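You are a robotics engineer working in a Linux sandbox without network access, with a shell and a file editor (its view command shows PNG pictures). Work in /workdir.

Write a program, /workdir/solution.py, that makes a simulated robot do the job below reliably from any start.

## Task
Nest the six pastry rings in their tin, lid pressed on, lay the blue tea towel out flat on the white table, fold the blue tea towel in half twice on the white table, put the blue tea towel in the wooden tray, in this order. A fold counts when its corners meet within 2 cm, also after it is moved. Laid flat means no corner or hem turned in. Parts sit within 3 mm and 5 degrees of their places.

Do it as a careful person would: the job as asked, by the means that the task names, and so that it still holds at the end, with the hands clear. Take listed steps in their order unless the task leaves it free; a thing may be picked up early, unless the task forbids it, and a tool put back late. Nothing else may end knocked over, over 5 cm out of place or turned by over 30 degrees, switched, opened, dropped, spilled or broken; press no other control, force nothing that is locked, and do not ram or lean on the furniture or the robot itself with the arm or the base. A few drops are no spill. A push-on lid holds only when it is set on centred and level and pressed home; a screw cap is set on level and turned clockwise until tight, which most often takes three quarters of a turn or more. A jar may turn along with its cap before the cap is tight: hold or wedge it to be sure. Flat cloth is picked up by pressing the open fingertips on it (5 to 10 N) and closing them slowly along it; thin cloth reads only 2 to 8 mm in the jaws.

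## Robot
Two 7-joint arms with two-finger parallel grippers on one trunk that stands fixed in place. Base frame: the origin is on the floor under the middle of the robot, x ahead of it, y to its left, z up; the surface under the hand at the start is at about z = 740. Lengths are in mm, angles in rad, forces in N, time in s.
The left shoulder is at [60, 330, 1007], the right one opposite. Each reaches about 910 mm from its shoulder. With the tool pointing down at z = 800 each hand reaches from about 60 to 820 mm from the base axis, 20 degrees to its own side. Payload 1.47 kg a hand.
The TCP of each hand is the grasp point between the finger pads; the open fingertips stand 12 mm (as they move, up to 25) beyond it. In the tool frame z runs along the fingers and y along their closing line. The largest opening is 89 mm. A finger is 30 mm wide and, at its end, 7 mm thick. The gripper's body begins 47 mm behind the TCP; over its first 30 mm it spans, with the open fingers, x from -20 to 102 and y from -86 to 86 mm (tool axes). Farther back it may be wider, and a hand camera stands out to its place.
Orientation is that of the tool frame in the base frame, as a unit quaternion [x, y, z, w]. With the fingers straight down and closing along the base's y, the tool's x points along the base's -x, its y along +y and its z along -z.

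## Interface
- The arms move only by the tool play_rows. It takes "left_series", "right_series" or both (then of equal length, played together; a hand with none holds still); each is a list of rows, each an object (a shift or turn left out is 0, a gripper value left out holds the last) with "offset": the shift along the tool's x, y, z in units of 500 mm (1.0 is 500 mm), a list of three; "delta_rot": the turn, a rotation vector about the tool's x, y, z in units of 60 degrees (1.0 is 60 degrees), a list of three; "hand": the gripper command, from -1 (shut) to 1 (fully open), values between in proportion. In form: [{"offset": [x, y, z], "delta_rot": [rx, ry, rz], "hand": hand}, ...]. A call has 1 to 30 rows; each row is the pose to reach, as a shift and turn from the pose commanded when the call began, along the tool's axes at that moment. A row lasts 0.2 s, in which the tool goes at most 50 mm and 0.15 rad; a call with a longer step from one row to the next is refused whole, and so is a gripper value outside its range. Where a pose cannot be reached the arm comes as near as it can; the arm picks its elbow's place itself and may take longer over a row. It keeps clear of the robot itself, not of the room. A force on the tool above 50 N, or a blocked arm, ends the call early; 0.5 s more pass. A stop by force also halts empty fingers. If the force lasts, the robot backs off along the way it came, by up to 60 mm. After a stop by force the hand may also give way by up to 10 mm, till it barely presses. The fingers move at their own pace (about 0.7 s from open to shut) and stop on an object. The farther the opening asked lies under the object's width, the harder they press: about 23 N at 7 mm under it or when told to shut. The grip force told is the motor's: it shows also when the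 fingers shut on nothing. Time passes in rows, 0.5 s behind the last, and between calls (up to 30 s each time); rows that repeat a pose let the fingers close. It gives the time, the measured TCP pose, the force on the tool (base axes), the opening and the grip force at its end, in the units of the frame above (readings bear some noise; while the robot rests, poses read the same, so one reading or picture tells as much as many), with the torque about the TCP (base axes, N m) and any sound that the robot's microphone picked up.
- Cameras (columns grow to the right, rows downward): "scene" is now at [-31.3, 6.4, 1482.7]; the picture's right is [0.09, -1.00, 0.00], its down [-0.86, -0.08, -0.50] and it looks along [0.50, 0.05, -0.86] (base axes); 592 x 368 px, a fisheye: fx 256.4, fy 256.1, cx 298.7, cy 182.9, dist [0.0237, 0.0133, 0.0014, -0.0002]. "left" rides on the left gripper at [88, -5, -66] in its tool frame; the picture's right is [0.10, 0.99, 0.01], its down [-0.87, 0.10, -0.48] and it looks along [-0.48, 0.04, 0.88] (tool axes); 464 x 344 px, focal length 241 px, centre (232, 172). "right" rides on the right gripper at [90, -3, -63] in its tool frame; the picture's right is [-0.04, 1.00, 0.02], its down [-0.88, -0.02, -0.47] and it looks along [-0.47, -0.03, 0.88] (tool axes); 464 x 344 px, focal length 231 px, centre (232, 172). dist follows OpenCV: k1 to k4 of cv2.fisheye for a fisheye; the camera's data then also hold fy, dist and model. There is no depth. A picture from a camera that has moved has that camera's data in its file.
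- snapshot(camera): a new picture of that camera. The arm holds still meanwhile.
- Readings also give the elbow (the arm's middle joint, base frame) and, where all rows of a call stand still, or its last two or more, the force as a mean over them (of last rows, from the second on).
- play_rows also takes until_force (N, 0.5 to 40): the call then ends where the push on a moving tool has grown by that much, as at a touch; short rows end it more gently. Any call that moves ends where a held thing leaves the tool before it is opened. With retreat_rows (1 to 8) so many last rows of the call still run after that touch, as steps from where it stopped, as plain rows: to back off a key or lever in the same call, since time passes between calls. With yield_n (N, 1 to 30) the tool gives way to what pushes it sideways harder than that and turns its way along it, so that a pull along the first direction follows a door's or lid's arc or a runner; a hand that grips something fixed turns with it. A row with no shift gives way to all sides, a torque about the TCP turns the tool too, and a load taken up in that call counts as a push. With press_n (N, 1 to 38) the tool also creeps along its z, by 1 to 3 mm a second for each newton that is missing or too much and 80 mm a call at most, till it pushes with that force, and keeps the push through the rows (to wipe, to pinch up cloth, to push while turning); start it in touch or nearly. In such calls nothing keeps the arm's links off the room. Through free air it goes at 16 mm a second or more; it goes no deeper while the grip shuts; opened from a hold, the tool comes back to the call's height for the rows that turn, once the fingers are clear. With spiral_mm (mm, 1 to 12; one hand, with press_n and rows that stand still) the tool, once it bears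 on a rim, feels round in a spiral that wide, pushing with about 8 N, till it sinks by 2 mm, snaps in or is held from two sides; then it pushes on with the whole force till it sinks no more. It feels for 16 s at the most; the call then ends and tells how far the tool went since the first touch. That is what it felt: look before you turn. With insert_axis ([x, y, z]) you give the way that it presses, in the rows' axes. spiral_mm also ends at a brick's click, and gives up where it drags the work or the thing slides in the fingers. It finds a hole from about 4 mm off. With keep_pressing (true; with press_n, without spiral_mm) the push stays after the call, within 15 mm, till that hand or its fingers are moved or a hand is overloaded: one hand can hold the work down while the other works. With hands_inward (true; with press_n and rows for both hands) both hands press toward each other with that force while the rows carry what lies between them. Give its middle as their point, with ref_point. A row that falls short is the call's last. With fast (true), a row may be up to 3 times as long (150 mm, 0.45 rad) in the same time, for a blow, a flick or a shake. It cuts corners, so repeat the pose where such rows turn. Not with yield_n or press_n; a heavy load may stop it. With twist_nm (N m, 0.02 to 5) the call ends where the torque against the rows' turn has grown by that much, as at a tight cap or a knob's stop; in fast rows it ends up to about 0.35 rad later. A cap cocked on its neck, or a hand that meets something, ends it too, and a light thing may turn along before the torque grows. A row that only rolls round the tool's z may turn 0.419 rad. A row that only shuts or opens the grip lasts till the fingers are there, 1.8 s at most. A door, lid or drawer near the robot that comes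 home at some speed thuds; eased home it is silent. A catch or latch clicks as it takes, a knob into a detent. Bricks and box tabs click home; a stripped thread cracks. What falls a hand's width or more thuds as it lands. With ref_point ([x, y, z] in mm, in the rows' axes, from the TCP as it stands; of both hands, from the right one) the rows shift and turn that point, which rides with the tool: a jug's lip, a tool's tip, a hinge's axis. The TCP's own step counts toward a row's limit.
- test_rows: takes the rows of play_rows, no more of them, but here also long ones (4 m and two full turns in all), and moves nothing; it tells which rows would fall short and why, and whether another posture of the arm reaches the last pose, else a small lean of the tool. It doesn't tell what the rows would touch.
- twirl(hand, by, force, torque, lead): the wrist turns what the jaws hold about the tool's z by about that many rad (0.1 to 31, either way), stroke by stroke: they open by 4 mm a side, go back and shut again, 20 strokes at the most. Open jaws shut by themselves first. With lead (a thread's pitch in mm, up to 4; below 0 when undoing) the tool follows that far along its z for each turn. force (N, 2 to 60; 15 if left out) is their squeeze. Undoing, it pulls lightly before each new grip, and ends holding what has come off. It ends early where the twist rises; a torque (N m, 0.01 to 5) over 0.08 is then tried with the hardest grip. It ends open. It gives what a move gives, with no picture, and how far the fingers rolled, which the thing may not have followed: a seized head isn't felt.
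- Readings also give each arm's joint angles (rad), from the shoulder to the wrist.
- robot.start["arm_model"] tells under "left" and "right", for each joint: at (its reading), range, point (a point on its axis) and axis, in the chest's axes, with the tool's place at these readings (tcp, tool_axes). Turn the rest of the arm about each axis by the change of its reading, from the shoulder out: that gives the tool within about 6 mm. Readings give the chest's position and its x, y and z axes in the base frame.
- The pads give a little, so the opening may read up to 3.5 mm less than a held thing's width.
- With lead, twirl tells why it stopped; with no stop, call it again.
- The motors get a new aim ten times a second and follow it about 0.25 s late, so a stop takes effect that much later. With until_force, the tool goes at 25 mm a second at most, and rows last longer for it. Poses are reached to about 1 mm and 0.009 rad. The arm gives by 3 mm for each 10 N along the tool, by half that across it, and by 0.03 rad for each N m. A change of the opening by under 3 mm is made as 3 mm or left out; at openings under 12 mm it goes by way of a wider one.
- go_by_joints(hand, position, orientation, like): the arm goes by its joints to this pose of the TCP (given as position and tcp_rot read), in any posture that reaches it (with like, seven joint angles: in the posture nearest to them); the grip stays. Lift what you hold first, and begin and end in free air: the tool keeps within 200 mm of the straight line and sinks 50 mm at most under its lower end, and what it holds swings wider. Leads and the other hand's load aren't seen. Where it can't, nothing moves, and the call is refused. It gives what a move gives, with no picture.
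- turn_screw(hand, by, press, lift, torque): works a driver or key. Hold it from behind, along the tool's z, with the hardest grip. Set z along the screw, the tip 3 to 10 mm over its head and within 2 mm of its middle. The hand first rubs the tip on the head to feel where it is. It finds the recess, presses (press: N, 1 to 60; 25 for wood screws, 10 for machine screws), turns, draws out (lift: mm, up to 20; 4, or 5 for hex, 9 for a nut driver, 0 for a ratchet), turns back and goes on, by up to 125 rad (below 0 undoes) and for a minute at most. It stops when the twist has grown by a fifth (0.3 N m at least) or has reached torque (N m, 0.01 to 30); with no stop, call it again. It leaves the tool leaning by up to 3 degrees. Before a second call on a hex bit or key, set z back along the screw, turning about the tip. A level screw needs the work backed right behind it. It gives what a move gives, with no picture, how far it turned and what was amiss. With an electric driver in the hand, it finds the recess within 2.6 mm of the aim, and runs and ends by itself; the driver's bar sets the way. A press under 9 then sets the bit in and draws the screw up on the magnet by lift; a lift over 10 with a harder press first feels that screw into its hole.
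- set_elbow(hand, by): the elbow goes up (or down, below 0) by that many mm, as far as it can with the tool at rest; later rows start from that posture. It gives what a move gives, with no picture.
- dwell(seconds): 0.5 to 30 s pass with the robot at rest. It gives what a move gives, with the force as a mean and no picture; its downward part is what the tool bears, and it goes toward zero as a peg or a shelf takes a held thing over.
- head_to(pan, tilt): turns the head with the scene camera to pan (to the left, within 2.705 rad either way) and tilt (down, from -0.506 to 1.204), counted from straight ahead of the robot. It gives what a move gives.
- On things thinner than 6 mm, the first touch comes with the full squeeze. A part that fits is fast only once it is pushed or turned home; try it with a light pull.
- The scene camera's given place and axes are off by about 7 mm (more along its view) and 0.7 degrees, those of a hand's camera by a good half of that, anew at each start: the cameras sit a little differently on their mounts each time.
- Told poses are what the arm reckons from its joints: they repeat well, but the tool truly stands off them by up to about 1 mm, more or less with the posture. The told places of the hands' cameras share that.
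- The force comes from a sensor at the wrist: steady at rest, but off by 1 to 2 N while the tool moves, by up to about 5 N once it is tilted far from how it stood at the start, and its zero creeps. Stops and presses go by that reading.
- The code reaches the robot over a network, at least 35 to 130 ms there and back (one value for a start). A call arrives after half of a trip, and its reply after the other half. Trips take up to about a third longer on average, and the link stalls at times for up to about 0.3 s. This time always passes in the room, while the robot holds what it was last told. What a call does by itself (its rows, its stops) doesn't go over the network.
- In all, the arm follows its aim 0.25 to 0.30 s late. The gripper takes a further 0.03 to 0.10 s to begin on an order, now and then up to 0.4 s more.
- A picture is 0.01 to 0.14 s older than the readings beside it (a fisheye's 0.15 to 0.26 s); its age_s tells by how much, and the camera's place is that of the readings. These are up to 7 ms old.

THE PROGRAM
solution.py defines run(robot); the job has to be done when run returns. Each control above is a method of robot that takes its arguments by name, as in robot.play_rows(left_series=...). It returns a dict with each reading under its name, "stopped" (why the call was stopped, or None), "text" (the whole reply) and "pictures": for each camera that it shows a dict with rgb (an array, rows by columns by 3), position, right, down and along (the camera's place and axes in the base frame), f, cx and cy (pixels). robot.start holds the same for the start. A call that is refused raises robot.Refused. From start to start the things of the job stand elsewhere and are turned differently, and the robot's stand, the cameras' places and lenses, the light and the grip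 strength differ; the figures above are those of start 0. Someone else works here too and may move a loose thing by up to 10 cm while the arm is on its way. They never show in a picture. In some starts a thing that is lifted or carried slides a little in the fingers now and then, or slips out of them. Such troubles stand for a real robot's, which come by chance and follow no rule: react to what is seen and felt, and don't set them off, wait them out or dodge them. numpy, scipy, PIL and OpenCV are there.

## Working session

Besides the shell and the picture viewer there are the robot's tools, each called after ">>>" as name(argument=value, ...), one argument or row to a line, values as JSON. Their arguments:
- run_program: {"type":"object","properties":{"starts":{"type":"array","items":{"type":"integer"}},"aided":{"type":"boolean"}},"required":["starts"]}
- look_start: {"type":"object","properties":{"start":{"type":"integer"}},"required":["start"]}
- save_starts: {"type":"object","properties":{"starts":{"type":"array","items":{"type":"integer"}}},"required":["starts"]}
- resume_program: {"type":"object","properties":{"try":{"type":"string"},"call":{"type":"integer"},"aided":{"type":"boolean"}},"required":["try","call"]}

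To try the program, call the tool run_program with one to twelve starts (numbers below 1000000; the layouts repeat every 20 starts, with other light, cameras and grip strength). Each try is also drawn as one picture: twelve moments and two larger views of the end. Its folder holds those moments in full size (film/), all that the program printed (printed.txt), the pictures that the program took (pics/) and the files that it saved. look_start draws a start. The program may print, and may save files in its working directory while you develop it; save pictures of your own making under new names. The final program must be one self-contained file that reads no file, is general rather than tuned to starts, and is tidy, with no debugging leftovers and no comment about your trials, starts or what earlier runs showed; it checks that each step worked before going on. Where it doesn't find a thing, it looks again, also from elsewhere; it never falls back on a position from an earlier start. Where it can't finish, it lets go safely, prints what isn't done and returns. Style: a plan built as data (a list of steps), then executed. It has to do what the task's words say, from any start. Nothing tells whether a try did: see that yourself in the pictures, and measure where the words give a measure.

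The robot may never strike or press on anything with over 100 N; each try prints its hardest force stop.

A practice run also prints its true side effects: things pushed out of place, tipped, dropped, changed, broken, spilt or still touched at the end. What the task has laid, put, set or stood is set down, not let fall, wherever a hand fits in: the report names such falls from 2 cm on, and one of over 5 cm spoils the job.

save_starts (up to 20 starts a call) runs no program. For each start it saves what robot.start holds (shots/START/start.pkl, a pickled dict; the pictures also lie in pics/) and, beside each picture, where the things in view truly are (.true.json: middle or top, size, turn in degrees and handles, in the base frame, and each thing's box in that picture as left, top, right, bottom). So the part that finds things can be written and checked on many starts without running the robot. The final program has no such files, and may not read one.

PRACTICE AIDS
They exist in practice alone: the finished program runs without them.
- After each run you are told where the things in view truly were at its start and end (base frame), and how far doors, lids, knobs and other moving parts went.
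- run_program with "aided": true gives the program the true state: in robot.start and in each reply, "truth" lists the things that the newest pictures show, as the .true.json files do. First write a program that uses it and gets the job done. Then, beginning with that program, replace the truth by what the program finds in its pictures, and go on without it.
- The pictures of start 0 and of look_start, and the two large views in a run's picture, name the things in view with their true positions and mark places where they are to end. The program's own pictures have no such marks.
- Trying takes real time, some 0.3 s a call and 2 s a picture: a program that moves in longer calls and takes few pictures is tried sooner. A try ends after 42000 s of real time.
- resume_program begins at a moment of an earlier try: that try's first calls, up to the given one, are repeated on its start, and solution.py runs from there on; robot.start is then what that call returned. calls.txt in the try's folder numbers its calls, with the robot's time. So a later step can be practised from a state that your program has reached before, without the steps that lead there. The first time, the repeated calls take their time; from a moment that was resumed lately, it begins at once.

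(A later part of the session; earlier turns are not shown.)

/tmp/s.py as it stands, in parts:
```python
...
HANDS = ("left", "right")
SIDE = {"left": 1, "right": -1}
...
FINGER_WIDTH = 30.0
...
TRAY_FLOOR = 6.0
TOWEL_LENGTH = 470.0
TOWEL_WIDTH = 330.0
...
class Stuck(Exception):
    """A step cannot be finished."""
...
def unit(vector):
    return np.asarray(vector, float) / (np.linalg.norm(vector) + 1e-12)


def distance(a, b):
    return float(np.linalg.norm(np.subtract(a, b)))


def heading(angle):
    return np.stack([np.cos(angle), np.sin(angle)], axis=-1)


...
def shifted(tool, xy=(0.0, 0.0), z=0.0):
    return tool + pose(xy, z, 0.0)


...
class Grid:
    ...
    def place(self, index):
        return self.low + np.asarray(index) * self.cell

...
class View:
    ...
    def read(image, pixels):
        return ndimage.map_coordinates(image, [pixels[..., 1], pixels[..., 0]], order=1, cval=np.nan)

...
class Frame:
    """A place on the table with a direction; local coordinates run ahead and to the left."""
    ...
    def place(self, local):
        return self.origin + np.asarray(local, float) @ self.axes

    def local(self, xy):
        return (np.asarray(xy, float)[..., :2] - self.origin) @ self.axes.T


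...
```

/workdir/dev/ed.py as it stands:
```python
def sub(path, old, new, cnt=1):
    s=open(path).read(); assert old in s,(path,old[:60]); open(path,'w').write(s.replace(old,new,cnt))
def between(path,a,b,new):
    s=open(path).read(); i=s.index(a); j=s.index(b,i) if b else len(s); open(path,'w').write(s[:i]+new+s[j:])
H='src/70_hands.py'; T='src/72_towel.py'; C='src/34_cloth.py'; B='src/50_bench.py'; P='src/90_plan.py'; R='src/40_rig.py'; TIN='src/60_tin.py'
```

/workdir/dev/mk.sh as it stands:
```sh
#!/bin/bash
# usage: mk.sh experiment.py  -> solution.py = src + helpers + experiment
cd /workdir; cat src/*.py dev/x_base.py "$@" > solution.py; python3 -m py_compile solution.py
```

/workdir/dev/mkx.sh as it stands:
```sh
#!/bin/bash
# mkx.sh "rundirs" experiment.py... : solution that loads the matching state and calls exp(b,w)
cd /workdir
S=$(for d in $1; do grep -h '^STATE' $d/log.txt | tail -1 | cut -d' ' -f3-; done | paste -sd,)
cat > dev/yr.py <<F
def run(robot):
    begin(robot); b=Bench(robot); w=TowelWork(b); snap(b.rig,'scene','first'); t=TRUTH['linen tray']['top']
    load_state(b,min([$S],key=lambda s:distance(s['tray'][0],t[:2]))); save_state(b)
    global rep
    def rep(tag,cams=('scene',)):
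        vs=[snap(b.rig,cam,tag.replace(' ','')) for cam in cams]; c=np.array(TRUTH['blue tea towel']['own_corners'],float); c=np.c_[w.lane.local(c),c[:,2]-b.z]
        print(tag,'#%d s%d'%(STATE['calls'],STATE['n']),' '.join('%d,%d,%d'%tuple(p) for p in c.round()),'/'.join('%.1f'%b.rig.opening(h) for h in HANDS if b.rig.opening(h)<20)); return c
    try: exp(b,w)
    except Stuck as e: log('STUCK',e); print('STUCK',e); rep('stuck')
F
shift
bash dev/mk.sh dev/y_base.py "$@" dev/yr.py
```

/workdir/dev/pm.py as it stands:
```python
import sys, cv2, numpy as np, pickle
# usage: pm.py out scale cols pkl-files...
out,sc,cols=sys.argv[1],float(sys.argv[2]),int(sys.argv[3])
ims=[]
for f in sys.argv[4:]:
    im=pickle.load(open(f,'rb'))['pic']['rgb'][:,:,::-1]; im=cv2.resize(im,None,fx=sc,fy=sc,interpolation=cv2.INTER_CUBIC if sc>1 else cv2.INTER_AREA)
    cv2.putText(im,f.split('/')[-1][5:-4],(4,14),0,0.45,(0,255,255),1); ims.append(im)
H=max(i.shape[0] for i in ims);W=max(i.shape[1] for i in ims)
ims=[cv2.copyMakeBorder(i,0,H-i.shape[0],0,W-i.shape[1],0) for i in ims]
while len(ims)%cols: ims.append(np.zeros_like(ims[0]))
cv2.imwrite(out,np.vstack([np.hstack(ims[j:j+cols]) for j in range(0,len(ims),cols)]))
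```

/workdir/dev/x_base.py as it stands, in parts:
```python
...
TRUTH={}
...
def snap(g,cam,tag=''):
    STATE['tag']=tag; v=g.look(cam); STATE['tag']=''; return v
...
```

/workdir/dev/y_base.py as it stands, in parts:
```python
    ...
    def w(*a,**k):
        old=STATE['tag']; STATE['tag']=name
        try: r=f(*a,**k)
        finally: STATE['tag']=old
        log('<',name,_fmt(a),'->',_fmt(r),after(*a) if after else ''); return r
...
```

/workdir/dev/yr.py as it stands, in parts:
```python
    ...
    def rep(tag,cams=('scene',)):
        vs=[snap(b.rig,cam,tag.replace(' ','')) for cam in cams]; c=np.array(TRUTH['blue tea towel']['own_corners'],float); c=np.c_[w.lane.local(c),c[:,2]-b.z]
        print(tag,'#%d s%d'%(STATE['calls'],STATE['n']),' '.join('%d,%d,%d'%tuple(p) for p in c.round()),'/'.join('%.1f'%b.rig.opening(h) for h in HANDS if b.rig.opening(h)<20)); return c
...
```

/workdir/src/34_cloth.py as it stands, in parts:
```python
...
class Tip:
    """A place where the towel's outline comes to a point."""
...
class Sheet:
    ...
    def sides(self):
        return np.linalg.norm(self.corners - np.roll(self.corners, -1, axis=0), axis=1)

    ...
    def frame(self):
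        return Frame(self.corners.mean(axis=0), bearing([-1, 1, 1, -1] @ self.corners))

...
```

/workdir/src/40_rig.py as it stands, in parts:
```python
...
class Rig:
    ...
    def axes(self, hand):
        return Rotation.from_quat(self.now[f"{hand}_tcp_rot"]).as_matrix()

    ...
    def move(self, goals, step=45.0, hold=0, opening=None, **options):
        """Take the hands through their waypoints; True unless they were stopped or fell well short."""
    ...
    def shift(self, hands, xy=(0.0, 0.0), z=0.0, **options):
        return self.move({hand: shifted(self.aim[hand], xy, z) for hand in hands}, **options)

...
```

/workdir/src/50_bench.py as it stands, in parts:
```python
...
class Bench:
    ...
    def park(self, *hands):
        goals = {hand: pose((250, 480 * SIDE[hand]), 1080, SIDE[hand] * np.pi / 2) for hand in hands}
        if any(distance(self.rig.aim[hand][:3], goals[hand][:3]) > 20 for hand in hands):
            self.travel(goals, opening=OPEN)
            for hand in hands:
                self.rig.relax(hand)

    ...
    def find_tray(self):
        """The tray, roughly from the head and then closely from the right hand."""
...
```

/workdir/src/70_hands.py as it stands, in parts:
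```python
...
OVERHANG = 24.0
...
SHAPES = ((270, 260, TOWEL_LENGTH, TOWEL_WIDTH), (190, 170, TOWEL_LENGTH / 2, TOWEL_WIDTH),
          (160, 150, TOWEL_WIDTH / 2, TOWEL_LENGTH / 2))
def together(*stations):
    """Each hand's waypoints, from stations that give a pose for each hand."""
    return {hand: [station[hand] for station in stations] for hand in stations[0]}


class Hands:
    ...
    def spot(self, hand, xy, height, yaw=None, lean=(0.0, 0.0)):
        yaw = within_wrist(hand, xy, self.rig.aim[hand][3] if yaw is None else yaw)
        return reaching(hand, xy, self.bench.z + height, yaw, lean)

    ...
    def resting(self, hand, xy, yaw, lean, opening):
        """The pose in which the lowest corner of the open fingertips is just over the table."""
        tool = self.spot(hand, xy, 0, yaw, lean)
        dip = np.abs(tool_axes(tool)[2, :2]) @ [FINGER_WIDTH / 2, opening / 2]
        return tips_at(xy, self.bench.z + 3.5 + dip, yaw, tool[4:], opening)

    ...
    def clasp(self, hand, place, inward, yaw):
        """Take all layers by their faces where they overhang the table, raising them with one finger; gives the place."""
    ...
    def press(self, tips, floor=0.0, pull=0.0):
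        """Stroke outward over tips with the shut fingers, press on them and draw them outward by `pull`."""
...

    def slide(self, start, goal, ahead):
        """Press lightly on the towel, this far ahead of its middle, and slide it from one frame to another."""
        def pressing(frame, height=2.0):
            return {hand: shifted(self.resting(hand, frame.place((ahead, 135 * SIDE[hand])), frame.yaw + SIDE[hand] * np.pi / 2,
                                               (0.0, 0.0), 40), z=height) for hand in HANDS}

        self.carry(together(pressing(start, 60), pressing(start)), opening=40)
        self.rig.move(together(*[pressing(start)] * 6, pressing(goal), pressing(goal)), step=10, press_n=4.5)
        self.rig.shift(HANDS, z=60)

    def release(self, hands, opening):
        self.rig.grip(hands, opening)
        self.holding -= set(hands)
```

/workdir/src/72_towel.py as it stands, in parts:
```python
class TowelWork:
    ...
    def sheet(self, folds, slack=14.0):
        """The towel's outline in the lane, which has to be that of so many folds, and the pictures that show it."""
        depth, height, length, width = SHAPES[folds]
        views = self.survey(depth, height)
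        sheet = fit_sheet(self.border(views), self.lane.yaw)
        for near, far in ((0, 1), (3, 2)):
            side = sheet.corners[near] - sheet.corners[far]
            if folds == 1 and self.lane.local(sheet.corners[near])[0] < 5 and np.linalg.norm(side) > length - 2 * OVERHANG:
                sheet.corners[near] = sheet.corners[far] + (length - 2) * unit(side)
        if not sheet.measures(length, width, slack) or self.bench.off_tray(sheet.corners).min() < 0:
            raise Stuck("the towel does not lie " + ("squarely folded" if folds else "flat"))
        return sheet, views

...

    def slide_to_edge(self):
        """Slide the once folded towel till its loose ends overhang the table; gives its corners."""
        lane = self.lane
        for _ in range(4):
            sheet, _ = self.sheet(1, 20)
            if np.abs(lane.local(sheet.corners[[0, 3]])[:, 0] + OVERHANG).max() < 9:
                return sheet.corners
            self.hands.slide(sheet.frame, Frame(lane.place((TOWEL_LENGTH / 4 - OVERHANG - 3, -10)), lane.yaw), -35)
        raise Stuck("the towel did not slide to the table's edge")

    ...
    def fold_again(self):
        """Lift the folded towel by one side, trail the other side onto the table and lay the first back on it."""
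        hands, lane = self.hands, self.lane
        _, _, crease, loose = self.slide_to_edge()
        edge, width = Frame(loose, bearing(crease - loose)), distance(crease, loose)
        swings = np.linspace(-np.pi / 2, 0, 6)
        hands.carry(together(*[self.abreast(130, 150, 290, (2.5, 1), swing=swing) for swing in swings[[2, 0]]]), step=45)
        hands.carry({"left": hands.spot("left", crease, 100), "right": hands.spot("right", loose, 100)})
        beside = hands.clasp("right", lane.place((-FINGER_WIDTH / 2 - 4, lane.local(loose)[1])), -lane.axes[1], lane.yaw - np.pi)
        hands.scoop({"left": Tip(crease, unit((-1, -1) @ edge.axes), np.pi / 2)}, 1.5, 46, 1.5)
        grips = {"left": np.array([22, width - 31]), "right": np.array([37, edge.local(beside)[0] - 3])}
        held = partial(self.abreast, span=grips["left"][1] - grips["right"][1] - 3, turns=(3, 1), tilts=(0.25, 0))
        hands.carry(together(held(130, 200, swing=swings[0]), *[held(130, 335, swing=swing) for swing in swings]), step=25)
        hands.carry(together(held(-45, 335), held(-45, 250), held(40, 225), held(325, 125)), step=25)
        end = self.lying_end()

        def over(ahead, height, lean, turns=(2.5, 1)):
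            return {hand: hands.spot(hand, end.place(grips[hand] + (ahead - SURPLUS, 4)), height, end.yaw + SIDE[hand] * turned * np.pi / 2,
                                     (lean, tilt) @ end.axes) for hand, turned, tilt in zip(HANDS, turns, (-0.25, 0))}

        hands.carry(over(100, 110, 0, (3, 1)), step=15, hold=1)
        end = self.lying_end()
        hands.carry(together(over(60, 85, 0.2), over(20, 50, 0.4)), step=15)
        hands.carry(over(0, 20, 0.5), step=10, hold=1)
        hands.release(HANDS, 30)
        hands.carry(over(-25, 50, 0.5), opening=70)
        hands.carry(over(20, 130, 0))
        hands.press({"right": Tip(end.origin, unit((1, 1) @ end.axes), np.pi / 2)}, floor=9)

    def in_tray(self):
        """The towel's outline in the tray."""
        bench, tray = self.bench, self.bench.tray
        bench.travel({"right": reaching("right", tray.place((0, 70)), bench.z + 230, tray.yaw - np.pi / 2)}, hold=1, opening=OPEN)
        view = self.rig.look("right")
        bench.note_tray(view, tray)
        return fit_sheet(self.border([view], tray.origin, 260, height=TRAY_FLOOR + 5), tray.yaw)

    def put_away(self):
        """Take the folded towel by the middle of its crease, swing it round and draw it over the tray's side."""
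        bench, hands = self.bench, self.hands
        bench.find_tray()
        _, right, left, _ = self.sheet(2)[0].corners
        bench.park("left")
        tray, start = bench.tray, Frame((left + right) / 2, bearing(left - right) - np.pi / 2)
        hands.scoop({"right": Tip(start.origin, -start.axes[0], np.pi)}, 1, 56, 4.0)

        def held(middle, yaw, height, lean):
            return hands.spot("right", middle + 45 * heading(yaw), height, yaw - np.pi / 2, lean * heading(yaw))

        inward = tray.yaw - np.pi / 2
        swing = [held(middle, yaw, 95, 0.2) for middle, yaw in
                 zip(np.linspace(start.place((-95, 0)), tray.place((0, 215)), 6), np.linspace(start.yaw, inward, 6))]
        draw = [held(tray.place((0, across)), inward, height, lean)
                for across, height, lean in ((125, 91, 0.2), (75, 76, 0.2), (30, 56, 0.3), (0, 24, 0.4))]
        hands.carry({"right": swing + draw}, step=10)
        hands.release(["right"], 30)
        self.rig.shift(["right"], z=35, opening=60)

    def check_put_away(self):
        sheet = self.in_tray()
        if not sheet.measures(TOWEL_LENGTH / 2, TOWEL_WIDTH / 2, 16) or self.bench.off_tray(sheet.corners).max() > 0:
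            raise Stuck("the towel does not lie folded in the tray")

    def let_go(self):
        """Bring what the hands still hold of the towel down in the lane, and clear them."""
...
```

View /workdir/view/a.png

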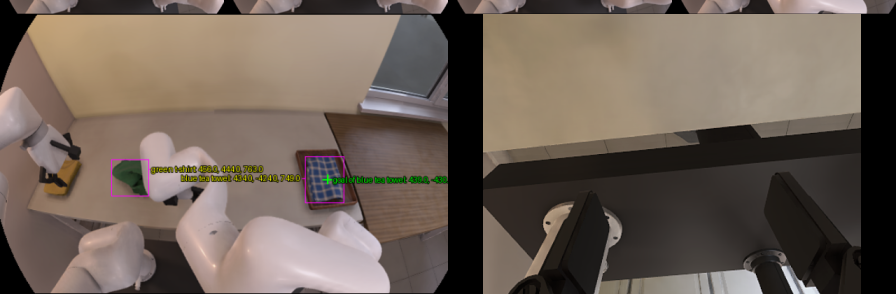

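```bash
cd /workdir && python3 - <<'E'
exec(open('dev/ed.py').read())
between(H,'''    def slide(self''','''        self.rig.move(together(*[pressing(start)]''','''    def slide(self, start, goal, ahead, hands=HANDS):
        """Press lightly on the towel, this far ahead of a frame's origin, and slide it to another frame."""
        across, turned, opening = (135, 1, 40) if len(hands) == 2 else (0, 2, 80)

        def pressing(frame, height=2.0):
            return {hand: shifted(self.resting(hand, frame.place((ahead, across * SIDE[hand])),
                                               frame.yaw + SIDE[hand] * turned * np.pi / 2, (0.0, 0.0), opening), z=height)
                    for hand in hands}

        self.carry(together(pressing(start, 60), pressing(start, 5)), opening=opening)
''')
sub(H,'''step=10, press_n=4.5)
        self.rig.shift(HANDS, z=60)''','''step=10, press_n=4.5)
        self.rig.shift(hands, z=60)''')
between(T,'''    def slide_to_edge(self)''','''        raise Stuck("the towel did not slide''','''    def slide_to_edge(self, folds):
        """Slide the folded towel till its loose ends overhang the table; gives its corners."""
        lane, length = self.lane, SHAPES[folds][2]
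        for _ in range(4):
            sheet, _ = self.sheet(folds, 20)
            if np.abs(lane.local(sheet.corners[[0, 3]])[:, 0] + OVERHANG).max() < 9:
                return sheet.corners
            goal = Frame(lane.place((length / 2 - OVERHANG - 3, -10)), lane.yaw)
            if folds == 1:
                self.hands.slide(sheet.frame, goal, -35)
            else:
                self.bench.park("left")
                self.hands.slide(sheet.frame, goal, -15, ["right"])
''')
sub(T,"self.slide_to_edge()","self.slide_to_edge(1)")
sub(T,"if folds == 1 and self.lane","if folds and self.lane")
between(T,'''    def put_away(self)''','''    def check_put_away''','''    def put_away(self):
        """Take the folded towel by its four loose corners, so that they stay together, and trail it into the tray."""
        bench, hands, lane = self.bench, self.hands, self.lane
        bench.find_tray()
        loose = self.slide_to_edge(2)[0]
        bench.park("left")
        hands.carry({"right": hands.spot("right", loose, 100, lane.yaw - np.pi)})
        hands.clasp("right", lane.place((-FINGER_WIDTH / 2 - 4, lane.local(loose)[1])), lane.axes[1], lane.yaw - np.pi)
        start = Frame(loose, lane.yaw + np.pi / 2)
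        goal = Frame(bench.tray.place((-TOWEL_LENGTH / 4, TOWEL_WIDTH / 4)), bench.tray.yaw)
        slant = np.arctan(TOWEL_WIDTH / TOWEL_LENGTH)

        def held(corner, floor, back, height, lean, hanging):
            """A pose over the towel's diagonal; the more it hangs, the more the jaws are turned to hang it straight."""
            facing = Frame(corner.place((37, -8)) + back * heading(corner.yaw - slant), corner.yaw - hanging * slant)
            return hands.spot("right", facing.origin, floor + height, facing.yaw - 1.5 * np.pi, (lean, hanging * slant) @ facing.axes)

        rise = ((25, 45, 0.4, 0.2), (90, 90, 0.2, 0.6), (200, 180, 0, 1), (250, 235, 0, 1), (250, 320, 0, 1))
        hands.carry({"right": [held(start, 0, *stage) for stage in rise]}, step=20)
        hands.carry({"right": [held(goal, TRAY_FLOOR, *stage) for stage in rise[::-1]]}, step=20)
        hands.carry({"right": held(goal, TRAY_FLOOR, 0, 20, 0.5, 0)}, step=10, hold=1)
        hands.release(["right"], 30)
        self.rig.shift(["right"], -25 * goal.axes[0], 30, opening=70)
        hands.carry({"right": held(goal, TRAY_FLOOR, 20, 110, 0, 0)})
        hands.press({"right": Tip(goal.origin, unit((1, -1) @ goal.axes), np.pi / 2)}, floor=TRAY_FLOOR + 4)

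''')
sub(T,"np.pi / 2)}, floor=9)","np.pi / 2)}, floor=4)")
E
cat > dev/z25.py <<'E'
def gaps(c): return 'gaps '+' '.join('%d%d:%d'%(i,j,distance(c[i],c[j])) for i in range(4) for j in range(i))+' top %d'%(TRUTH['blue tea towel']['top_z']-Z)
def exp(b,w):
    global Z; Z=b.z
    rig,hands,lane=b.rig,w.hands,w.lane
    carry=hands.carry; n=[0]
    def c2(goals,step=30.0,**o):
        g=goals.get('right')
        if WATCH and isinstance(g,list) and len(g)==5:
            n[0]+=1
            for k,p in enumerate(g):
                carry({'right':p},step,**o)
                if n[0]==2:
                    if k==0: carry({'left':hands.spot('left',lane.place((330,20)),200,0.4*np.pi,(-0.35,-1.05))},step=45)
                    snap(rig,'left','lay%d'%k)
            return
        carry(goals,step,**o)
    hands.carry=c2
    cl=hands.clasp
    def c3(*a):
        print(gaps(rep('before clasp',()))); r=cl(*a); print(gaps(rep('clasped',('right',)))); return r
    hands.clasp=c3
    w.put_away(); s=w.in_tray(); print(gaps(rep('tray put',('right',))),s.sides.round(),s.flaw)
WATCH=True
E
bash dev/mkx.sh runs/051_start8 dev/z25.py
```

```text
(no output)
```

>>> resume_program(
  try="058_start8",
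  call=337,
  aided=true,
)

```text
start 8: the program ran to its end; ended at 678 s after 23 calls; force stops 0; side effects: none; picture: runs/078_start8/film.png
truly, at the start (base frame, mm): smallest pastry ring middle [474.0, 29.0, 749.0], turned -151.0 degrees; very small pastry ring middle [306.0, 112.0, 749.0], turned 53.0 degrees; small pastry ring middle [300.0, -129.0, 749.0], turned 176.0 degrees; medium pastry ring middle [362.0, 27.0, 749.0], turned 71.0 degrees; large pastry ring middle [490.0, -241.0, 749.0], turned -107.0 degrees; largest pastry ring middle [308.0, -233.0, 749.0], turned 128.0 degrees; tin lid middle [352.0, 178.0, 748.0], turned 179.0 degrees; blue tea towel middle [499.0, -67.0, 759.0], its own corners [[614.0, 8.0, 740.0], [578.0, -75.0, 742.0], [382.0, -146.0, 735.0], [582.0, -14.0, 783.0]], 16% lying open; white table top [566.0, 264.0, 734.0], turned -90.0 degrees; linen tray top [441.0, -435.0, 740.0], turned -87.0 degrees; ring tin middle [479.0, 169.0, 753.0], turned -139.0 degrees; green t-shirt middle [456.0, 444.0, 763.0], its own corners (two of the hem, then the upper outer ends) [[508.0, 386.0, 736.0], [419.0, 423.0, 736.0], [519.0, 503.0, 736.0], [503.0, 461.0, 771.0]], the middle of its top edge [492.0, 469.0, 764.0], 22% lying open; wooden tray middle [441.0, -435.0, 749.0], turned -87.0 degrees
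truly, at the end (base frame, mm): tin lid middle [481.0, 170.0, 779.0], turned 179.0 degrees; blue tea towel middle [277.0, -100.0, 739.0], its own corners [[200.0, -213.0, 744.0], [204.0, -212.0, 733.0], [197.0, -208.0, 723.0], [204.0, -213.0, 742.0]], 26% lying open; white table top [566.0, 264.0, 734.0], turned -90.0 degrees; wooden tray middle [441.0, -435.0, 749.0], turned -87.0 degrees; green t-shirt middle [456.0, 444.0, 763.0], its own corners (two of the hem, then the upper outer ends) [[508.0, 386.0, 736.0], [419.0, 423.0, 736.0], [519.0, 503.0, 736.0], [503.0, 461.0, 771.0]], the middle of its top edge [492.0, 469.0, 764.0], 22% lying open
before clasp #19 s7 -24,-124,9 -20,-123,-2 -27,-119,-12 -20,-124,7 
gaps 10:11 20:21 21:12 30:4 31:9 32:20 top 23
STUCK the robot refused: row 1 steps farther than a row can; nothing moved
stuck #22 s8 -24,-124,9 -20,-123,-2 -27,-119,-12 -20,-124,7
```

```bash
cd /workdir && python3 dev/pm.py view/a.png 0.8 4 runs/078_start8/snap*clasped* runs/078_start8/snap*_lay* runs/078_start8/snap*trayput*
```

```text
Traceback (most recent call last):
  File "/workdir/dev/pm.py", line 6, in <module>
    im=pickle.load(open(f,'rb'))['pic']['rgb'][:,:,::-1]; im=cv2.resize(im,None,fx=sc,fy=sc,interpolation=cv2.INTER_CUBIC if sc>1 else cv2.INTER_AREA)
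                   ~~~~^^^^^^^^
FileNotFoundError: [Errno 2] No such file or directory: 'runs/078_start8/snap*clasped*'
```

View /workdir/view/a.png

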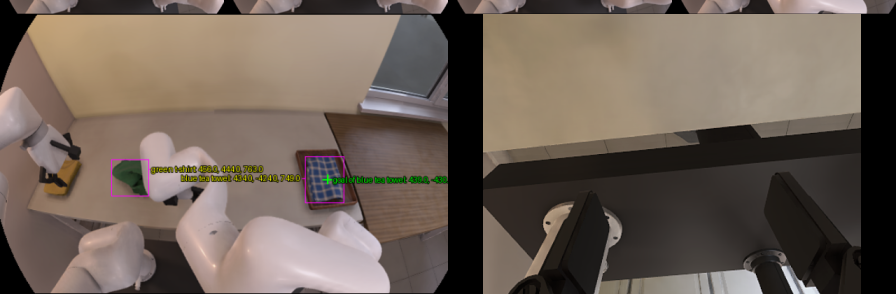

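```bash
cd /workdir && ls runs/078_start8 && tail -30 runs/078_start8/log.txt; cat runs/078_start8/printed.txt | tail -20; wc -l src/*.py
```

```text
calls.txt
film
film.png
log.txt
pics
printed.txt
snap_001_scene_first.pkl
snap_002_scene_find_tray.pkl
snap_003_right_find_tray.pkl
snap_004_left_sheet.pkl
snap_005_right_sheet.pkl
snap_006_left_sheet.pkl
snap_007_right_sheet.pkl
snap_008_scene_stuck.pkl
solution.py
  #4 go_b 0 {'hand': 'right', 'position': [248.2, -480.0, 1079.4]} t=642 real 1.1    ('r', [248.3, -480.0, 1078.9], [0.3, 0.5, 0.4], 88.5)
  #5 snap 2 scene
  #6 play 7  t=644 real 1.3    ('r', [426.1, -399.6, 1020.0], [0.2, 0.3, 0.6], 88.5)
  #7 snap 3 right
< find_tray (.) -> None (734.64, Frame([222.0, 0.0] 0.5), Frame([443.3, -427.7] 3.3), ())
  #8 play 12  t=648 real 2.5    ('l', [382.0, 45.8, 910.3], [-0.3, 0.0, -0.5], 88.5) ('r', [384.7, -220.2, 908.4], [-0.2, 0.6, 0.6], 88.5)
  #9 snap 4 left
  #10 snap 5 right
< fit_sheet (array(402, 2), 0.01) -> Sheet([[309, -187], [481, -193], [481, 46], [312, 41]] sides[171, 239, 168, 229] flaw8.3) TOWEL [[315, -188, 748], [319, -189, 740], [307, -184, 736], [320, -188, 746]] open 0.26
< sheet (., 2, 20) -> (Sheet([[309, -187], [481, -193], [481, 46], [312, 41]] sides[171, 239, 168, 229] flaw8.3), (., .)) TOWEL [[315, -188, 748], [319, -189, 740], [307, -184, 736], [320, -188, 746]] open 0.26
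  #11 play 13  t=652 real 2.3    ('l', [250.1, 481.0, 1076.5], [0.2, -0.2, -0.4], 88.5)
  #12 play 16  t=657 real 4.7    ('r', [382.1, -72.1, 760.2], [0.0, 0.7, 0.4], 79.4)
  #13 play 20 {'press_n': 4.5} t=662 real 20.9    ('r', [266.5, -95.3, 753.4], [2.0, 0.8, 5.2], 80.6)
  #14 play 2  t=663 real 4.0    ('r', [264.8, -97.7, 811.2], [0.2, 0.6, 0.0], 79.4)
  #15 play 15  t=666 real 2.5    ('l', [381.4, 44.7, 910.5], [-0.5, -0.1, -0.2], 88.5) ('r', [383.6, -220.4, 907.9], [-0.3, 1.0, 0.3], 88.9)
  #16 snap 6 left
  #17 snap 7 right
< fit_sheet (array(374, 2), 0.01) -> Sheet([[224, -212], [363, -214], [362, 22], [222, 19]] sides[138, 236, 139, 232] flaw5.4) TOWEL [[200, -213, 744], [204, -212, 733], [197, -208, 723], [204, -213, 742]] open 0.26
< sheet (., 2, 20) -> (Sheet([[200, -212], [363, -214], [362, 22], [199, 19]] sides[162, 236, 162, 231] flaw5.4), (., .)) TOWEL [[200, -213, 744], [204, -212, 733], [197, -208, 723], [204, -213, 742]] open 0.26
< slide_to_edge (., 2) -> [[200.0, -212.3], [363.0, -214.9], [362.3, 22.0], [199.4, 19.2]] TOWEL [[200, -213, 744], [204, -212, 733], [197, -208, 723], [204, -213, 742]] open 0.26
  #18 play 13  t=670 real 2.6    ('l', [249.5, 481.2, 1076.9], [0.3, 0.0, -0.3], 88.5)
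  #19 play 14  t=674 real 2.8    ('r', [199.8, -211.9, 858.8], [0.2, 1.1, 0.0], 88.5)
  #20 play 5  t=677 real 2.5  REACH elbow: [29.0, -603.0, 892.1]
right hand out of reach, approached as far as the arm can: row 3 (row 3: joint 2, 4 at its end (1 is at the shoulder); short by 9.0 mm and 0.07 rad)
right joints allow a turn about the tool's z of: [1.  ('r', [202.9, -203.4, 830.8], [0.1, 0.9, 0.0], 88.5)
  #21 play 3  t=678 real 1.0  REACH elbow: [30.9, -603.8, 893.0]
right hand out of reach, approached as far as the arm can: row 1 (row 1: joint 2, 4 at its end (1 is at the shoulder); short by 9.0 mm and 0.052 rad)
right joints allow a turn about the tool's z of: [1  ('r', [204.1, -203.5, 829.7], [0.0, 0.7, 0.0], 88.5)
STUCK the robot refused: row 1 steps farther than a row can; nothing moved
  #22 snap 8 scene
before clasp #19 s7 -24,-124,9 -20,-123,-2 -27,-119,-12 -20,-124,7 
gaps 10:11 20:21 21:12 30:4 31:9 32:20 top 23
STUCK the robot refused: row 1 steps farther than a row can; nothing moved
stuck #22 s8 -24,-124,9 -20,-123,-2 -27,-119,-12 -20,-124,7 
   57 src/00_head.py
   80 src/10_geometry.py
   90 src/20_view.py
   67 src/25_mount.py
  136 src/30_circles.py
   64 src/32_scene.py
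  161 src/34_cloth.py
   49 src/35_arms.py
  134 src/40_rig.py
  130 src/50_bench.py
  225 src/60_tin.py
  145 src/70_hands.py
  419 src/72_towel.py
   57 src/90_plan.py
 1814 total
```

```bash
cd /workdir && cat src/00_head.py src/10_geometry.py src/40_rig.py src/70_hands.py
```

```text
"""Nest six pastry rings in their tin, close it, then spread, fold and put away a tea towel.

Lengths are in mm, angles in rad and forces in N; places are in the robot's base frame.
"""
from contextlib import suppress
from dataclasses import dataclass
from functools import partial
from typing import Callable, Optional

import cv2
import numpy as np
from scipy import ndimage, optimize, signal
from scipy.spatial.distance import cdist
from scipy.spatial.transform import Rotation

HANDS = ("left", "right")
SIDE = {"left": 1, "right": -1}
OTHER = {"left": "right", "right": "left"}
SHOULDER = {hand: np.array([60.0, 330.0 * SIDE[hand]]) for hand in HANDS}
EASY_REACH = 630.0  # from the shoulder, seen from above, with the tool pointing down
FULL_REACH = 690.0
SHOULDER_Z = 1007.0
ARM_LENGTH = 636.0  # from the shoulder to the wrist's bend, a little short of straight
WRIST_CRANK = 76.0
WRIST_LENGTH = 247.0
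WRIST_RANGE = 2.85
EASY_POSTURE = [-0.4, -0.8, -0.1, 2.4, -0.1, 1.6, -2.1]  # of a parked arm, far from its joints' ends
OPEN = 89.0
FINGER_WIDTH = 30.0
FINGER_THICKNESS = 7.0
ROUGH_TABLE_Z = 740.0

RING_NAMES = ("largest", "large", "medium", "small", "very small", "smallest")
RING_RADII = (29.5, 25.7, 21.9, 18.1, 14.3, 10.5)
RING_HEIGHT = 30.0
WALL = 1.8
TIN_RADIUS = 34.1
TIN_HEIGHT = 37.0
TIN_FLOOR = 4.0
LID_RADIUS = 37.0
LID_HEIGHT = 9.0
LID_SEAT = 30.0  # the height of the lid's lower edge on the closed tin
KNOB_RADIUS = 11.0
KNOB_TOP = 28.0
TRAY_SIZE = (300.0, 230.0)
TRAY_HEIGHT = 30.0
TRAY_FLOOR = 6.0
TOWEL_LENGTH = 470.0
TOWEL_WIDTH = 330.0
TOWEL_ROWS = 12  # of blue squares, each with a pale stripe on one side
STRIPE = 0.3  # the stripe's share of a row


class Stuck(Exception):
    """A step cannot be finished."""


# ---------------------------------------------------------------- geometry


def unit(vector):
    return np.asarray(vector, float) / (np.linalg.norm(vector) + 1e-12)


def distance(a, b):
    return float(np.linalg.norm(np.subtract(a, b)))


def heading(angle):
    return np.stack([np.cos(angle), np.sin(angle)], axis=-1)


def bearing(vector):
    return float(np.arctan2(vector[1], vector[0]))


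def wrap(angle, period=2 * np.pi):
    return (angle + period / 2) % period - period / 2


def at(xy, z):
    """Points of the plane, raised to the height z."""
    xy = np.asarray(xy, float)[..., :2]
    return np.concatenate([xy, np.broadcast_to(z, xy.shape[:-1])[..., None]], axis=-1)


def turn(vector):
    return Rotation.from_rotvec(vector).as_matrix()


def turn_vector(matrix):
    return Rotation.from_matrix(matrix).as_rotvec()


def pose(xy, z, yaw, lean=(0.0, 0.0)):
    """A tool pose: fingers down, the camera behind them looking toward yaw, then swung by lean."""
    return np.array([xy[0], xy[1], z, yaw, lean[0], lean[1]], float)


def tool_axes(tool):
    return turn([tool[5], -tool[4], 0]) @ turn([0, 0, tool[3]]) @ np.diag([-1.0, 1.0, -1.0])


def shifted(tool, xy=(0.0, 0.0), z=0.0):
    return tool + pose(xy, z, 0.0)


def fingertip(opening):
    """How far the fingertips stand beyond the TCP: they swing on links of 55 mm."""
    return float(np.sqrt(55.0 ** 2 - (opening / 2 - 9.0) ** 2) - 30.0)


class Grid:
    """A patch of a level plane as an array: rows run along x, columns along y."""

    def __init__(self, low, high, cell):
        self.low = np.asarray(low, float)[:2]
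        self.cell = cell
        self.shape = tuple(np.round((np.asarray(high)[:2] - self.low) / cell).astype(int) + 1)
        self.xy = self.place(np.moveaxis(np.indices(self.shape), 0, -1))

    @classmethod
    def around(cls, centre, half, cell):
        centre = np.asarray(centre, float)[:2]
        return cls(centre - half, centre + half, cell)

    def place(self, index):
        return self.low + np.asarray(index) * self.cell

    def index(self, xy):
        return (np.asarray(xy)[..., :2] - self.low) / self.cell

    def sample(self, values, xy):
        index = np.moveaxis(np.atleast_2d(self.index(xy)), -1, 0)
        return ndimage.map_coordinates(values.astype(np.float32), index, order=1)


# ---------------------------------------------------------------- the robot


class Rig:
    """The robot, moved by tool poses in the base frame."""

    def __init__(self, robot):
        self.robot = robot
        self.now = robot.start
        self.mount = {}
        self.white = {}
        self.aim = {}
        for hand in HANDS:
            outward = bearing(self.position(hand)[:2] - SHOULDER[hand])
            wrist = self.now[f"{hand}_joint angles"][-1] + np.pi
            self.aim[hand] = self.measured(hand, outward + SIDE[hand] * wrist)

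    def position(self, hand):
        return np.array(self.now[f"{hand}_position"], float)

    def axes(self, hand):
        return Rotation.from_quat(self.now[f"{hand}_tcp_rot"]).as_matrix()

    def opening(self, hand):
        return float(self.now[f"{hand}_gripper_width"])

    def force(self, hand):
        return np.array(self.now[f"{hand}_contact_force"], float)

    def measured(self, hand, near_yaw=None):
        near_yaw = self.aim[hand][3] if near_yaw is None else near_yaw
        axes = self.axes(hand)
        lean = unit(axes[:2, 2]) * np.arccos(np.clip(-axes[2, 2], -1, 1))
        yaw = bearing(turn([-lean[1], lean[0], 0]) @ -axes[:, 0])
        position = self.position(hand)
        return pose(position, position[2], near_yaw + wrap(yaw - near_yaw), lean)

    def call(self, control, **arguments):
        try:
            reply = getattr(self.robot, control)(**arguments)
        except self.robot.Refused as refusal:
            raise Stuck(f"the robot refused: {refusal}") from refusal
        if "left_position" in reply:
            self.now = reply
        return reply

    def look(self, camera):
        picture = self.call("snapshot", camera=camera)["pictures"][camera]
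        view = View(picture, self.mount.get(camera))
        view.white = self.white.get(camera)
        if camera in self.mount:
            view.hide_gripper(self.position(camera), self.axes(camera), self.opening(camera), 1.5)
        return view

    def rows(self, hand, path, openings=None):
        origin, axes = self.aim[hand][:3], tool_axes(self.aim[hand])
        rows = [{"offset": ((tool[:3] - origin) @ axes / 500).tolist(),
                 "delta_rot": (turn_vector(axes.T @ tool_axes(tool)) * 3 / np.pi).tolist()}
                for tool in path]
        for row, opening in zip(rows, [] if openings is None else openings):
            row["hand"] = float(np.clip(2 * opening / OPEN - 1, -1, 1))
        return rows

    def paths(self, goals, step, hold=0):
        """Rows' poses through each hand's waypoints, at most `step` apart and in time with each other."""
        corners = np.array([np.vstack([self.aim[hand], goals[hand]]) for hand in goals])
        legs = []
        for start, end in zip(np.moveaxis(corners, 1, 0), np.moveaxis(corners, 1, 0)[1:]):
            way = np.linalg.norm((end - start).reshape(-1, 2, 3), axis=-1) / [step, 0.12]
            legs.extend(np.linspace(start, end, max(int(np.ceil(way.max() - 1e-6)), 1) + 1)[1:])
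        return dict(zip(goals, np.moveaxis(np.array(legs + legs[-1:] * hold), 1, 0)))

    def move(self, goals, step=45.0, hold=0, opening=None, **options):
        """Take the hands through their waypoints; True unless they were stopped or fell well short."""
        paths = self.paths(goals, step, hold)
        rest = np.arange(len(next(iter(paths.values()))))
        openings = None if opening is None else np.broadcast_to(opening, len(rest))
        elbows_raised = False
        while len(rest):
            part = rest[:30]
            series = {f"{hand}_series": self.rows(hand, path[part], None if opening is None else openings[part])
                      for hand, path in paths.items()}
            reply = self.call("play_rows", **series, **options)
            early = reply["stopped"] or "out of reach" in reply["text"]
            misses = np.max([self.off(hand, path[part]) for hand, path in paths.items()], axis=0)
            last = misses.argmin() if early else len(part) - 1
            for hand, path in paths.items():
                self.aim[hand] = path[part[last]].copy()
                self.follow(hand, 0.0 if early else 2.5)
            short = early and misses[last] > 12
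            if reply["stopped"] or (short and elbows_raised):
                return False
            if short:
                self.raise_elbows()
                elbows_raised = True
            rest = rest[last if short else last + 1:]
        return True

    def raise_elbows(self):
        """Elbows that have sunk inward get in the other arm's way."""
        for hand in HANDS:
            with suppress(Stuck):
                self.call("set_elbow", hand=hand, by=200)

    def off(self, hand, tools):
        """How far the hand is from each of these poses; a turn counts as the way of a point 100 mm out."""
        gaps = tools - self.measured(hand)
        return np.linalg.norm(np.hstack([gaps[:, :3], 100 * wrap(gaps[:, 3:])]), axis=1)

    def follow(self, hand, slack):
        """Rows count from the commanded pose: where the tool is not there, count from the tool."""
        measured = self.measured(hand)
        for part, limit in ((slice(0, 3), slack), (slice(3, 6), 0.02)):
            if distance(measured[part], self.aim[hand][part]) > limit:
                self.aim[hand][part] = measured[part]

    def relax(self, hand):
        """Bring a parked arm back to its easy posture, where it can."""
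        if np.abs(np.subtract(self.now[f"{hand}_joint angles"], EASY_POSTURE)).max() > 0.6:
            with suppress(Stuck):
                self.call("go_by_joints", hand=hand, position=self.now[f"{hand}_position"],
                          orientation=self.now[f"{hand}_tcp_rot"], like=EASY_POSTURE)
                self.follow(hand, 0.0)

    def go(self, hand, *waypoints, **options):
        return self.move({hand: waypoints}, **options)

    def shift(self, hands, xy=(0.0, 0.0), z=0.0, **options):
        return self.move({hand: shifted(self.aim[hand], xy, z) for hand in hands}, **options)

    def grip(self, hands, opening):
        self.shift(hands, opening=opening)


# ---------------------------------------------------------------- handling the towel

HANG_DEPTH = 180.0
HANG = 485.0  # fingertips this far over the table hold the towel clear of it by a short edge
ELBOW_ROOM = 27.0  # what the fingers need around a corner
OVERHANG = 24.0
SURPLUS = 7.0  # the upper half is laid this much long: it draws back when the towel is lifted by its crease
ONE_PLEAT = 3.1  # shut jaws that read more than this hold several layers
EMPTY = 0.7  # shut jaws that read less than this hold no cloth
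# By the number of folds: the depth and height from which the towel is looked at, its length along the lane and its width.
SHAPES = ((270, 260, TOWEL_LENGTH, TOWEL_WIDTH), (190, 170, TOWEL_LENGTH / 2, TOWEL_WIDTH),
          (160, 150, TOWEL_WIDTH / 2, TOWEL_LENGTH / 2))


def together(*stations):
    """Each hand's waypoints, from stations that give a pose for each hand."""
    return {hand: [station[hand] for station in stations] for hand in stations[0]}


class Hands:
    """Pinches, carries and lets go of cloth."""

    def __init__(self, bench):
        self.bench, self.rig = bench, bench.rig
        self.holding = set()

    def spot(self, hand, xy, height, yaw=None, lean=(0.0, 0.0)):
        yaw = within_wrist(hand, xy, self.rig.aim[hand][3] if yaw is None else yaw)
        return reaching(hand, xy, self.bench.z + height, yaw, lean)

    def tips(self, hand):
        return self.rig.position(hand) + fingertip(0) * self.rig.axes(hand)[:, 2]

    def across(self, hand, tip, turned=1.0):
        """The yaw at which the jaws close along a tip's middle line, nearest to so many right angles of outward turn."""
        yaws = yaw_choices(hand, tip.place, bearing(tip.inward) + np.pi / 2)
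        return min(yaws, key=lambda yaw: abs(yaw - SIDE[hand] * turned * np.pi / 2))

    def span(self):
        return distance(self.tips("left"), self.tips("right"))

    def resting(self, hand, xy, yaw, lean, opening):
        """The pose in which the lowest corner of the open fingertips is just over the table."""
        tool = self.spot(hand, xy, 0, yaw, lean)
        dip = np.abs(tool_axes(tool)[2, :2]) @ [FINGER_WIDTH / 2, opening / 2]
        return tips_at(xy, self.bench.z + 3.5 + dip, yaw, tool[4:], opening)

    def pinch(self, shapes, opening):
        """Press the open fingertips on the cloth and close them; shapes give each hand's pose by opening."""
        rig = self.rig
        openings = np.r_[[opening] * 4, np.linspace(opening, 0, int(opening / 5.5) + 1)[1:], 0, 0]
        paths = {hand: [shape(width) for width in openings] for hand, shape in shapes.items()}
        self.carry({hand: [shifted(path[0], z=70), path[0]] for hand, path in paths.items()}, step=25, opening=opening)
        rig.move(paths, opening=openings, press_n=7)
        if any(rig.opening(hand) > 18 for hand in shapes):
            rig.grip(shapes, opening)
            raise Stuck("the fingers closed on something other than the towel")
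        self.holding |= set(shapes)
        self.carry({hand: shifted(path[-1], z=22) for hand, path in paths.items()})

    def scoop(self, tips, turned, opening, rise=0.0):
        """Pinch at tips: the inner finger pins the cloth, and the outer one sweeps the tip up to it."""
        def shape(hand, width):
            tip, tilt = tips[hand], min(np.arcsin(min(rise / (width + FINGER_THICKNESS), 1.0)), 0.36)
            middle = tip.place + (opening - 6 - np.cos(tilt) * width / 2) * tip.inward
            tool = self.resting(hand, middle, self.across(hand, tip, turned), tilt * tip.inward, opening)
            return shifted(tool, z=np.sin(tilt) * (width - opening) / 2)

        self.pinch({hand: partial(shape, hand) for hand in tips}, opening)

    def gather(self, grips, opening, floor=0.0):
        """Pinch up a pleat between both fingers; grips give each hand's place, yaw and lean."""
        tools = {hand: shifted(self.resting(hand, *grip, opening), z=floor) for hand, grip in grips.items()}
        self.pinch({hand: lambda _, tool=tool: tool for hand, tool in tools.items()}, opening)

    def clasp(self, hand, place, inward, yaw):
        """Take all layers by their faces where they overhang the table, raising them with one finger; gives the place."""
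        tilt = 0.5

        def jaws(ahead, height, width=OPEN):
            middle = place + (ahead + np.cos(tilt) * width / 2) * inward
            return tips_at(middle, self.bench.z + height + np.sin(tilt) * width / 2, yaw, tilt * inward, width)

        self.carry({hand: jaws(-15, 30)}, step=20, opening=OPEN)
        for place in place + np.arange(0, 9, 2)[:, None] * heading(yaw):
            self.carry({hand: jaws(-15, 8)}, step=20)
            if self.rig.go(hand, jaws(-15, -26), step=5, until_force=5):
                break
        else:
            raise Stuck("the finger did not get past the table's edge")
        self.carry({hand: [jaws(16, -26), jaws(20, -14), jaws(26, -3), jaws(35, 7)]}, step=7)
        widths = np.linspace(OPEN, 0, 9)[1:]
        self.holding.add(hand)
        self.carry({hand: [jaws(35, 7, width) for width in widths]}, opening=widths)
        return place

    def carry(self, goals, step=30.0, **options):
        if not self.rig.move(goals, step=step, **options):
            raise Stuck(self.rig.now["stopped"] or "an arm did not get to its place")
        if any(self.rig.opening(hand) < EMPTY for hand in self.holding):
            raise Stuck("the towel is not in the grip")

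    def stretch(self, limit):
        """Draw the hands this far apart, or till the cloth between them is just taut; gives their distance."""
        rig = self.rig
        apart = unit((self.tips("left") - self.tips("right"))[:2])
        slack = (rig.force("right") - rig.force("left"))[:2] @ apart
        for _ in range(6):
            way = max(limit - self.span(), 2.0) / 2 * apart
            if rig.move({hand: shifted(rig.aim[hand], SIDE[hand] * way) for hand in HANDS}, step=3, until_force=1.3):
                break
            if (rig.force("right") - rig.force("left"))[:2] @ apart - slack > 1.0:
                self.carry({hand: shifted(rig.aim[hand], -3.5 * SIDE[hand] * apart) for hand in HANDS})
                break
        return self.span()

    def press(self, tips, floor=0.0, pull=0.0):
        """Stroke outward over tips with the shut fingers, press on them and draw them outward by `pull`."""
        def pads(inset, height=0.0):
            return {hand: shifted(self.resting(hand, tip.place + inset * tip.inward, self.across(hand, tip), (0.0, 0.0), 0),
                                  z=floor + height) for hand, tip in tips.items()}

        self.carry(together(pads(48, 55), pads(48, 20)), step=25, opening=0)
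        self.carry(together(pads(48, 6), pads(48, 6), pads(16, 6)), step=10)
        self.rig.move(together(*[pads(16)] * 7, *[pads(16 - pull)] * 3, pads(16 - pull / 2)), step=3, press_n=6)
        self.carry(pads(16 - pull / 2, 60))

    def slide(self, start, goal, ahead, hands=HANDS):
        """Press lightly on the towel, this far ahead of a frame's origin, and slide it to another frame."""
        across, turned, opening = (135, 1, 40) if len(hands) == 2 else (0, 2, 80)

        def pressing(frame, height=2.0):
            return {hand: shifted(self.resting(hand, frame.place((ahead, across * SIDE[hand])),
                                               frame.yaw + SIDE[hand] * turned * np.pi / 2, (0.0, 0.0), opening), z=height)
                    for hand in hands}

        self.carry(together(pressing(start, 60), pressing(start, 5)), opening=opening)
        self.rig.move(together(*[pressing(start)] * 6, pressing(goal), pressing(goal)), step=10, press_n=4.5)
        self.rig.shift(hands, z=60)

    def release(self, hands, opening):
        self.rig.grip(hands, opening)
        self.holding -= set(hands)
```

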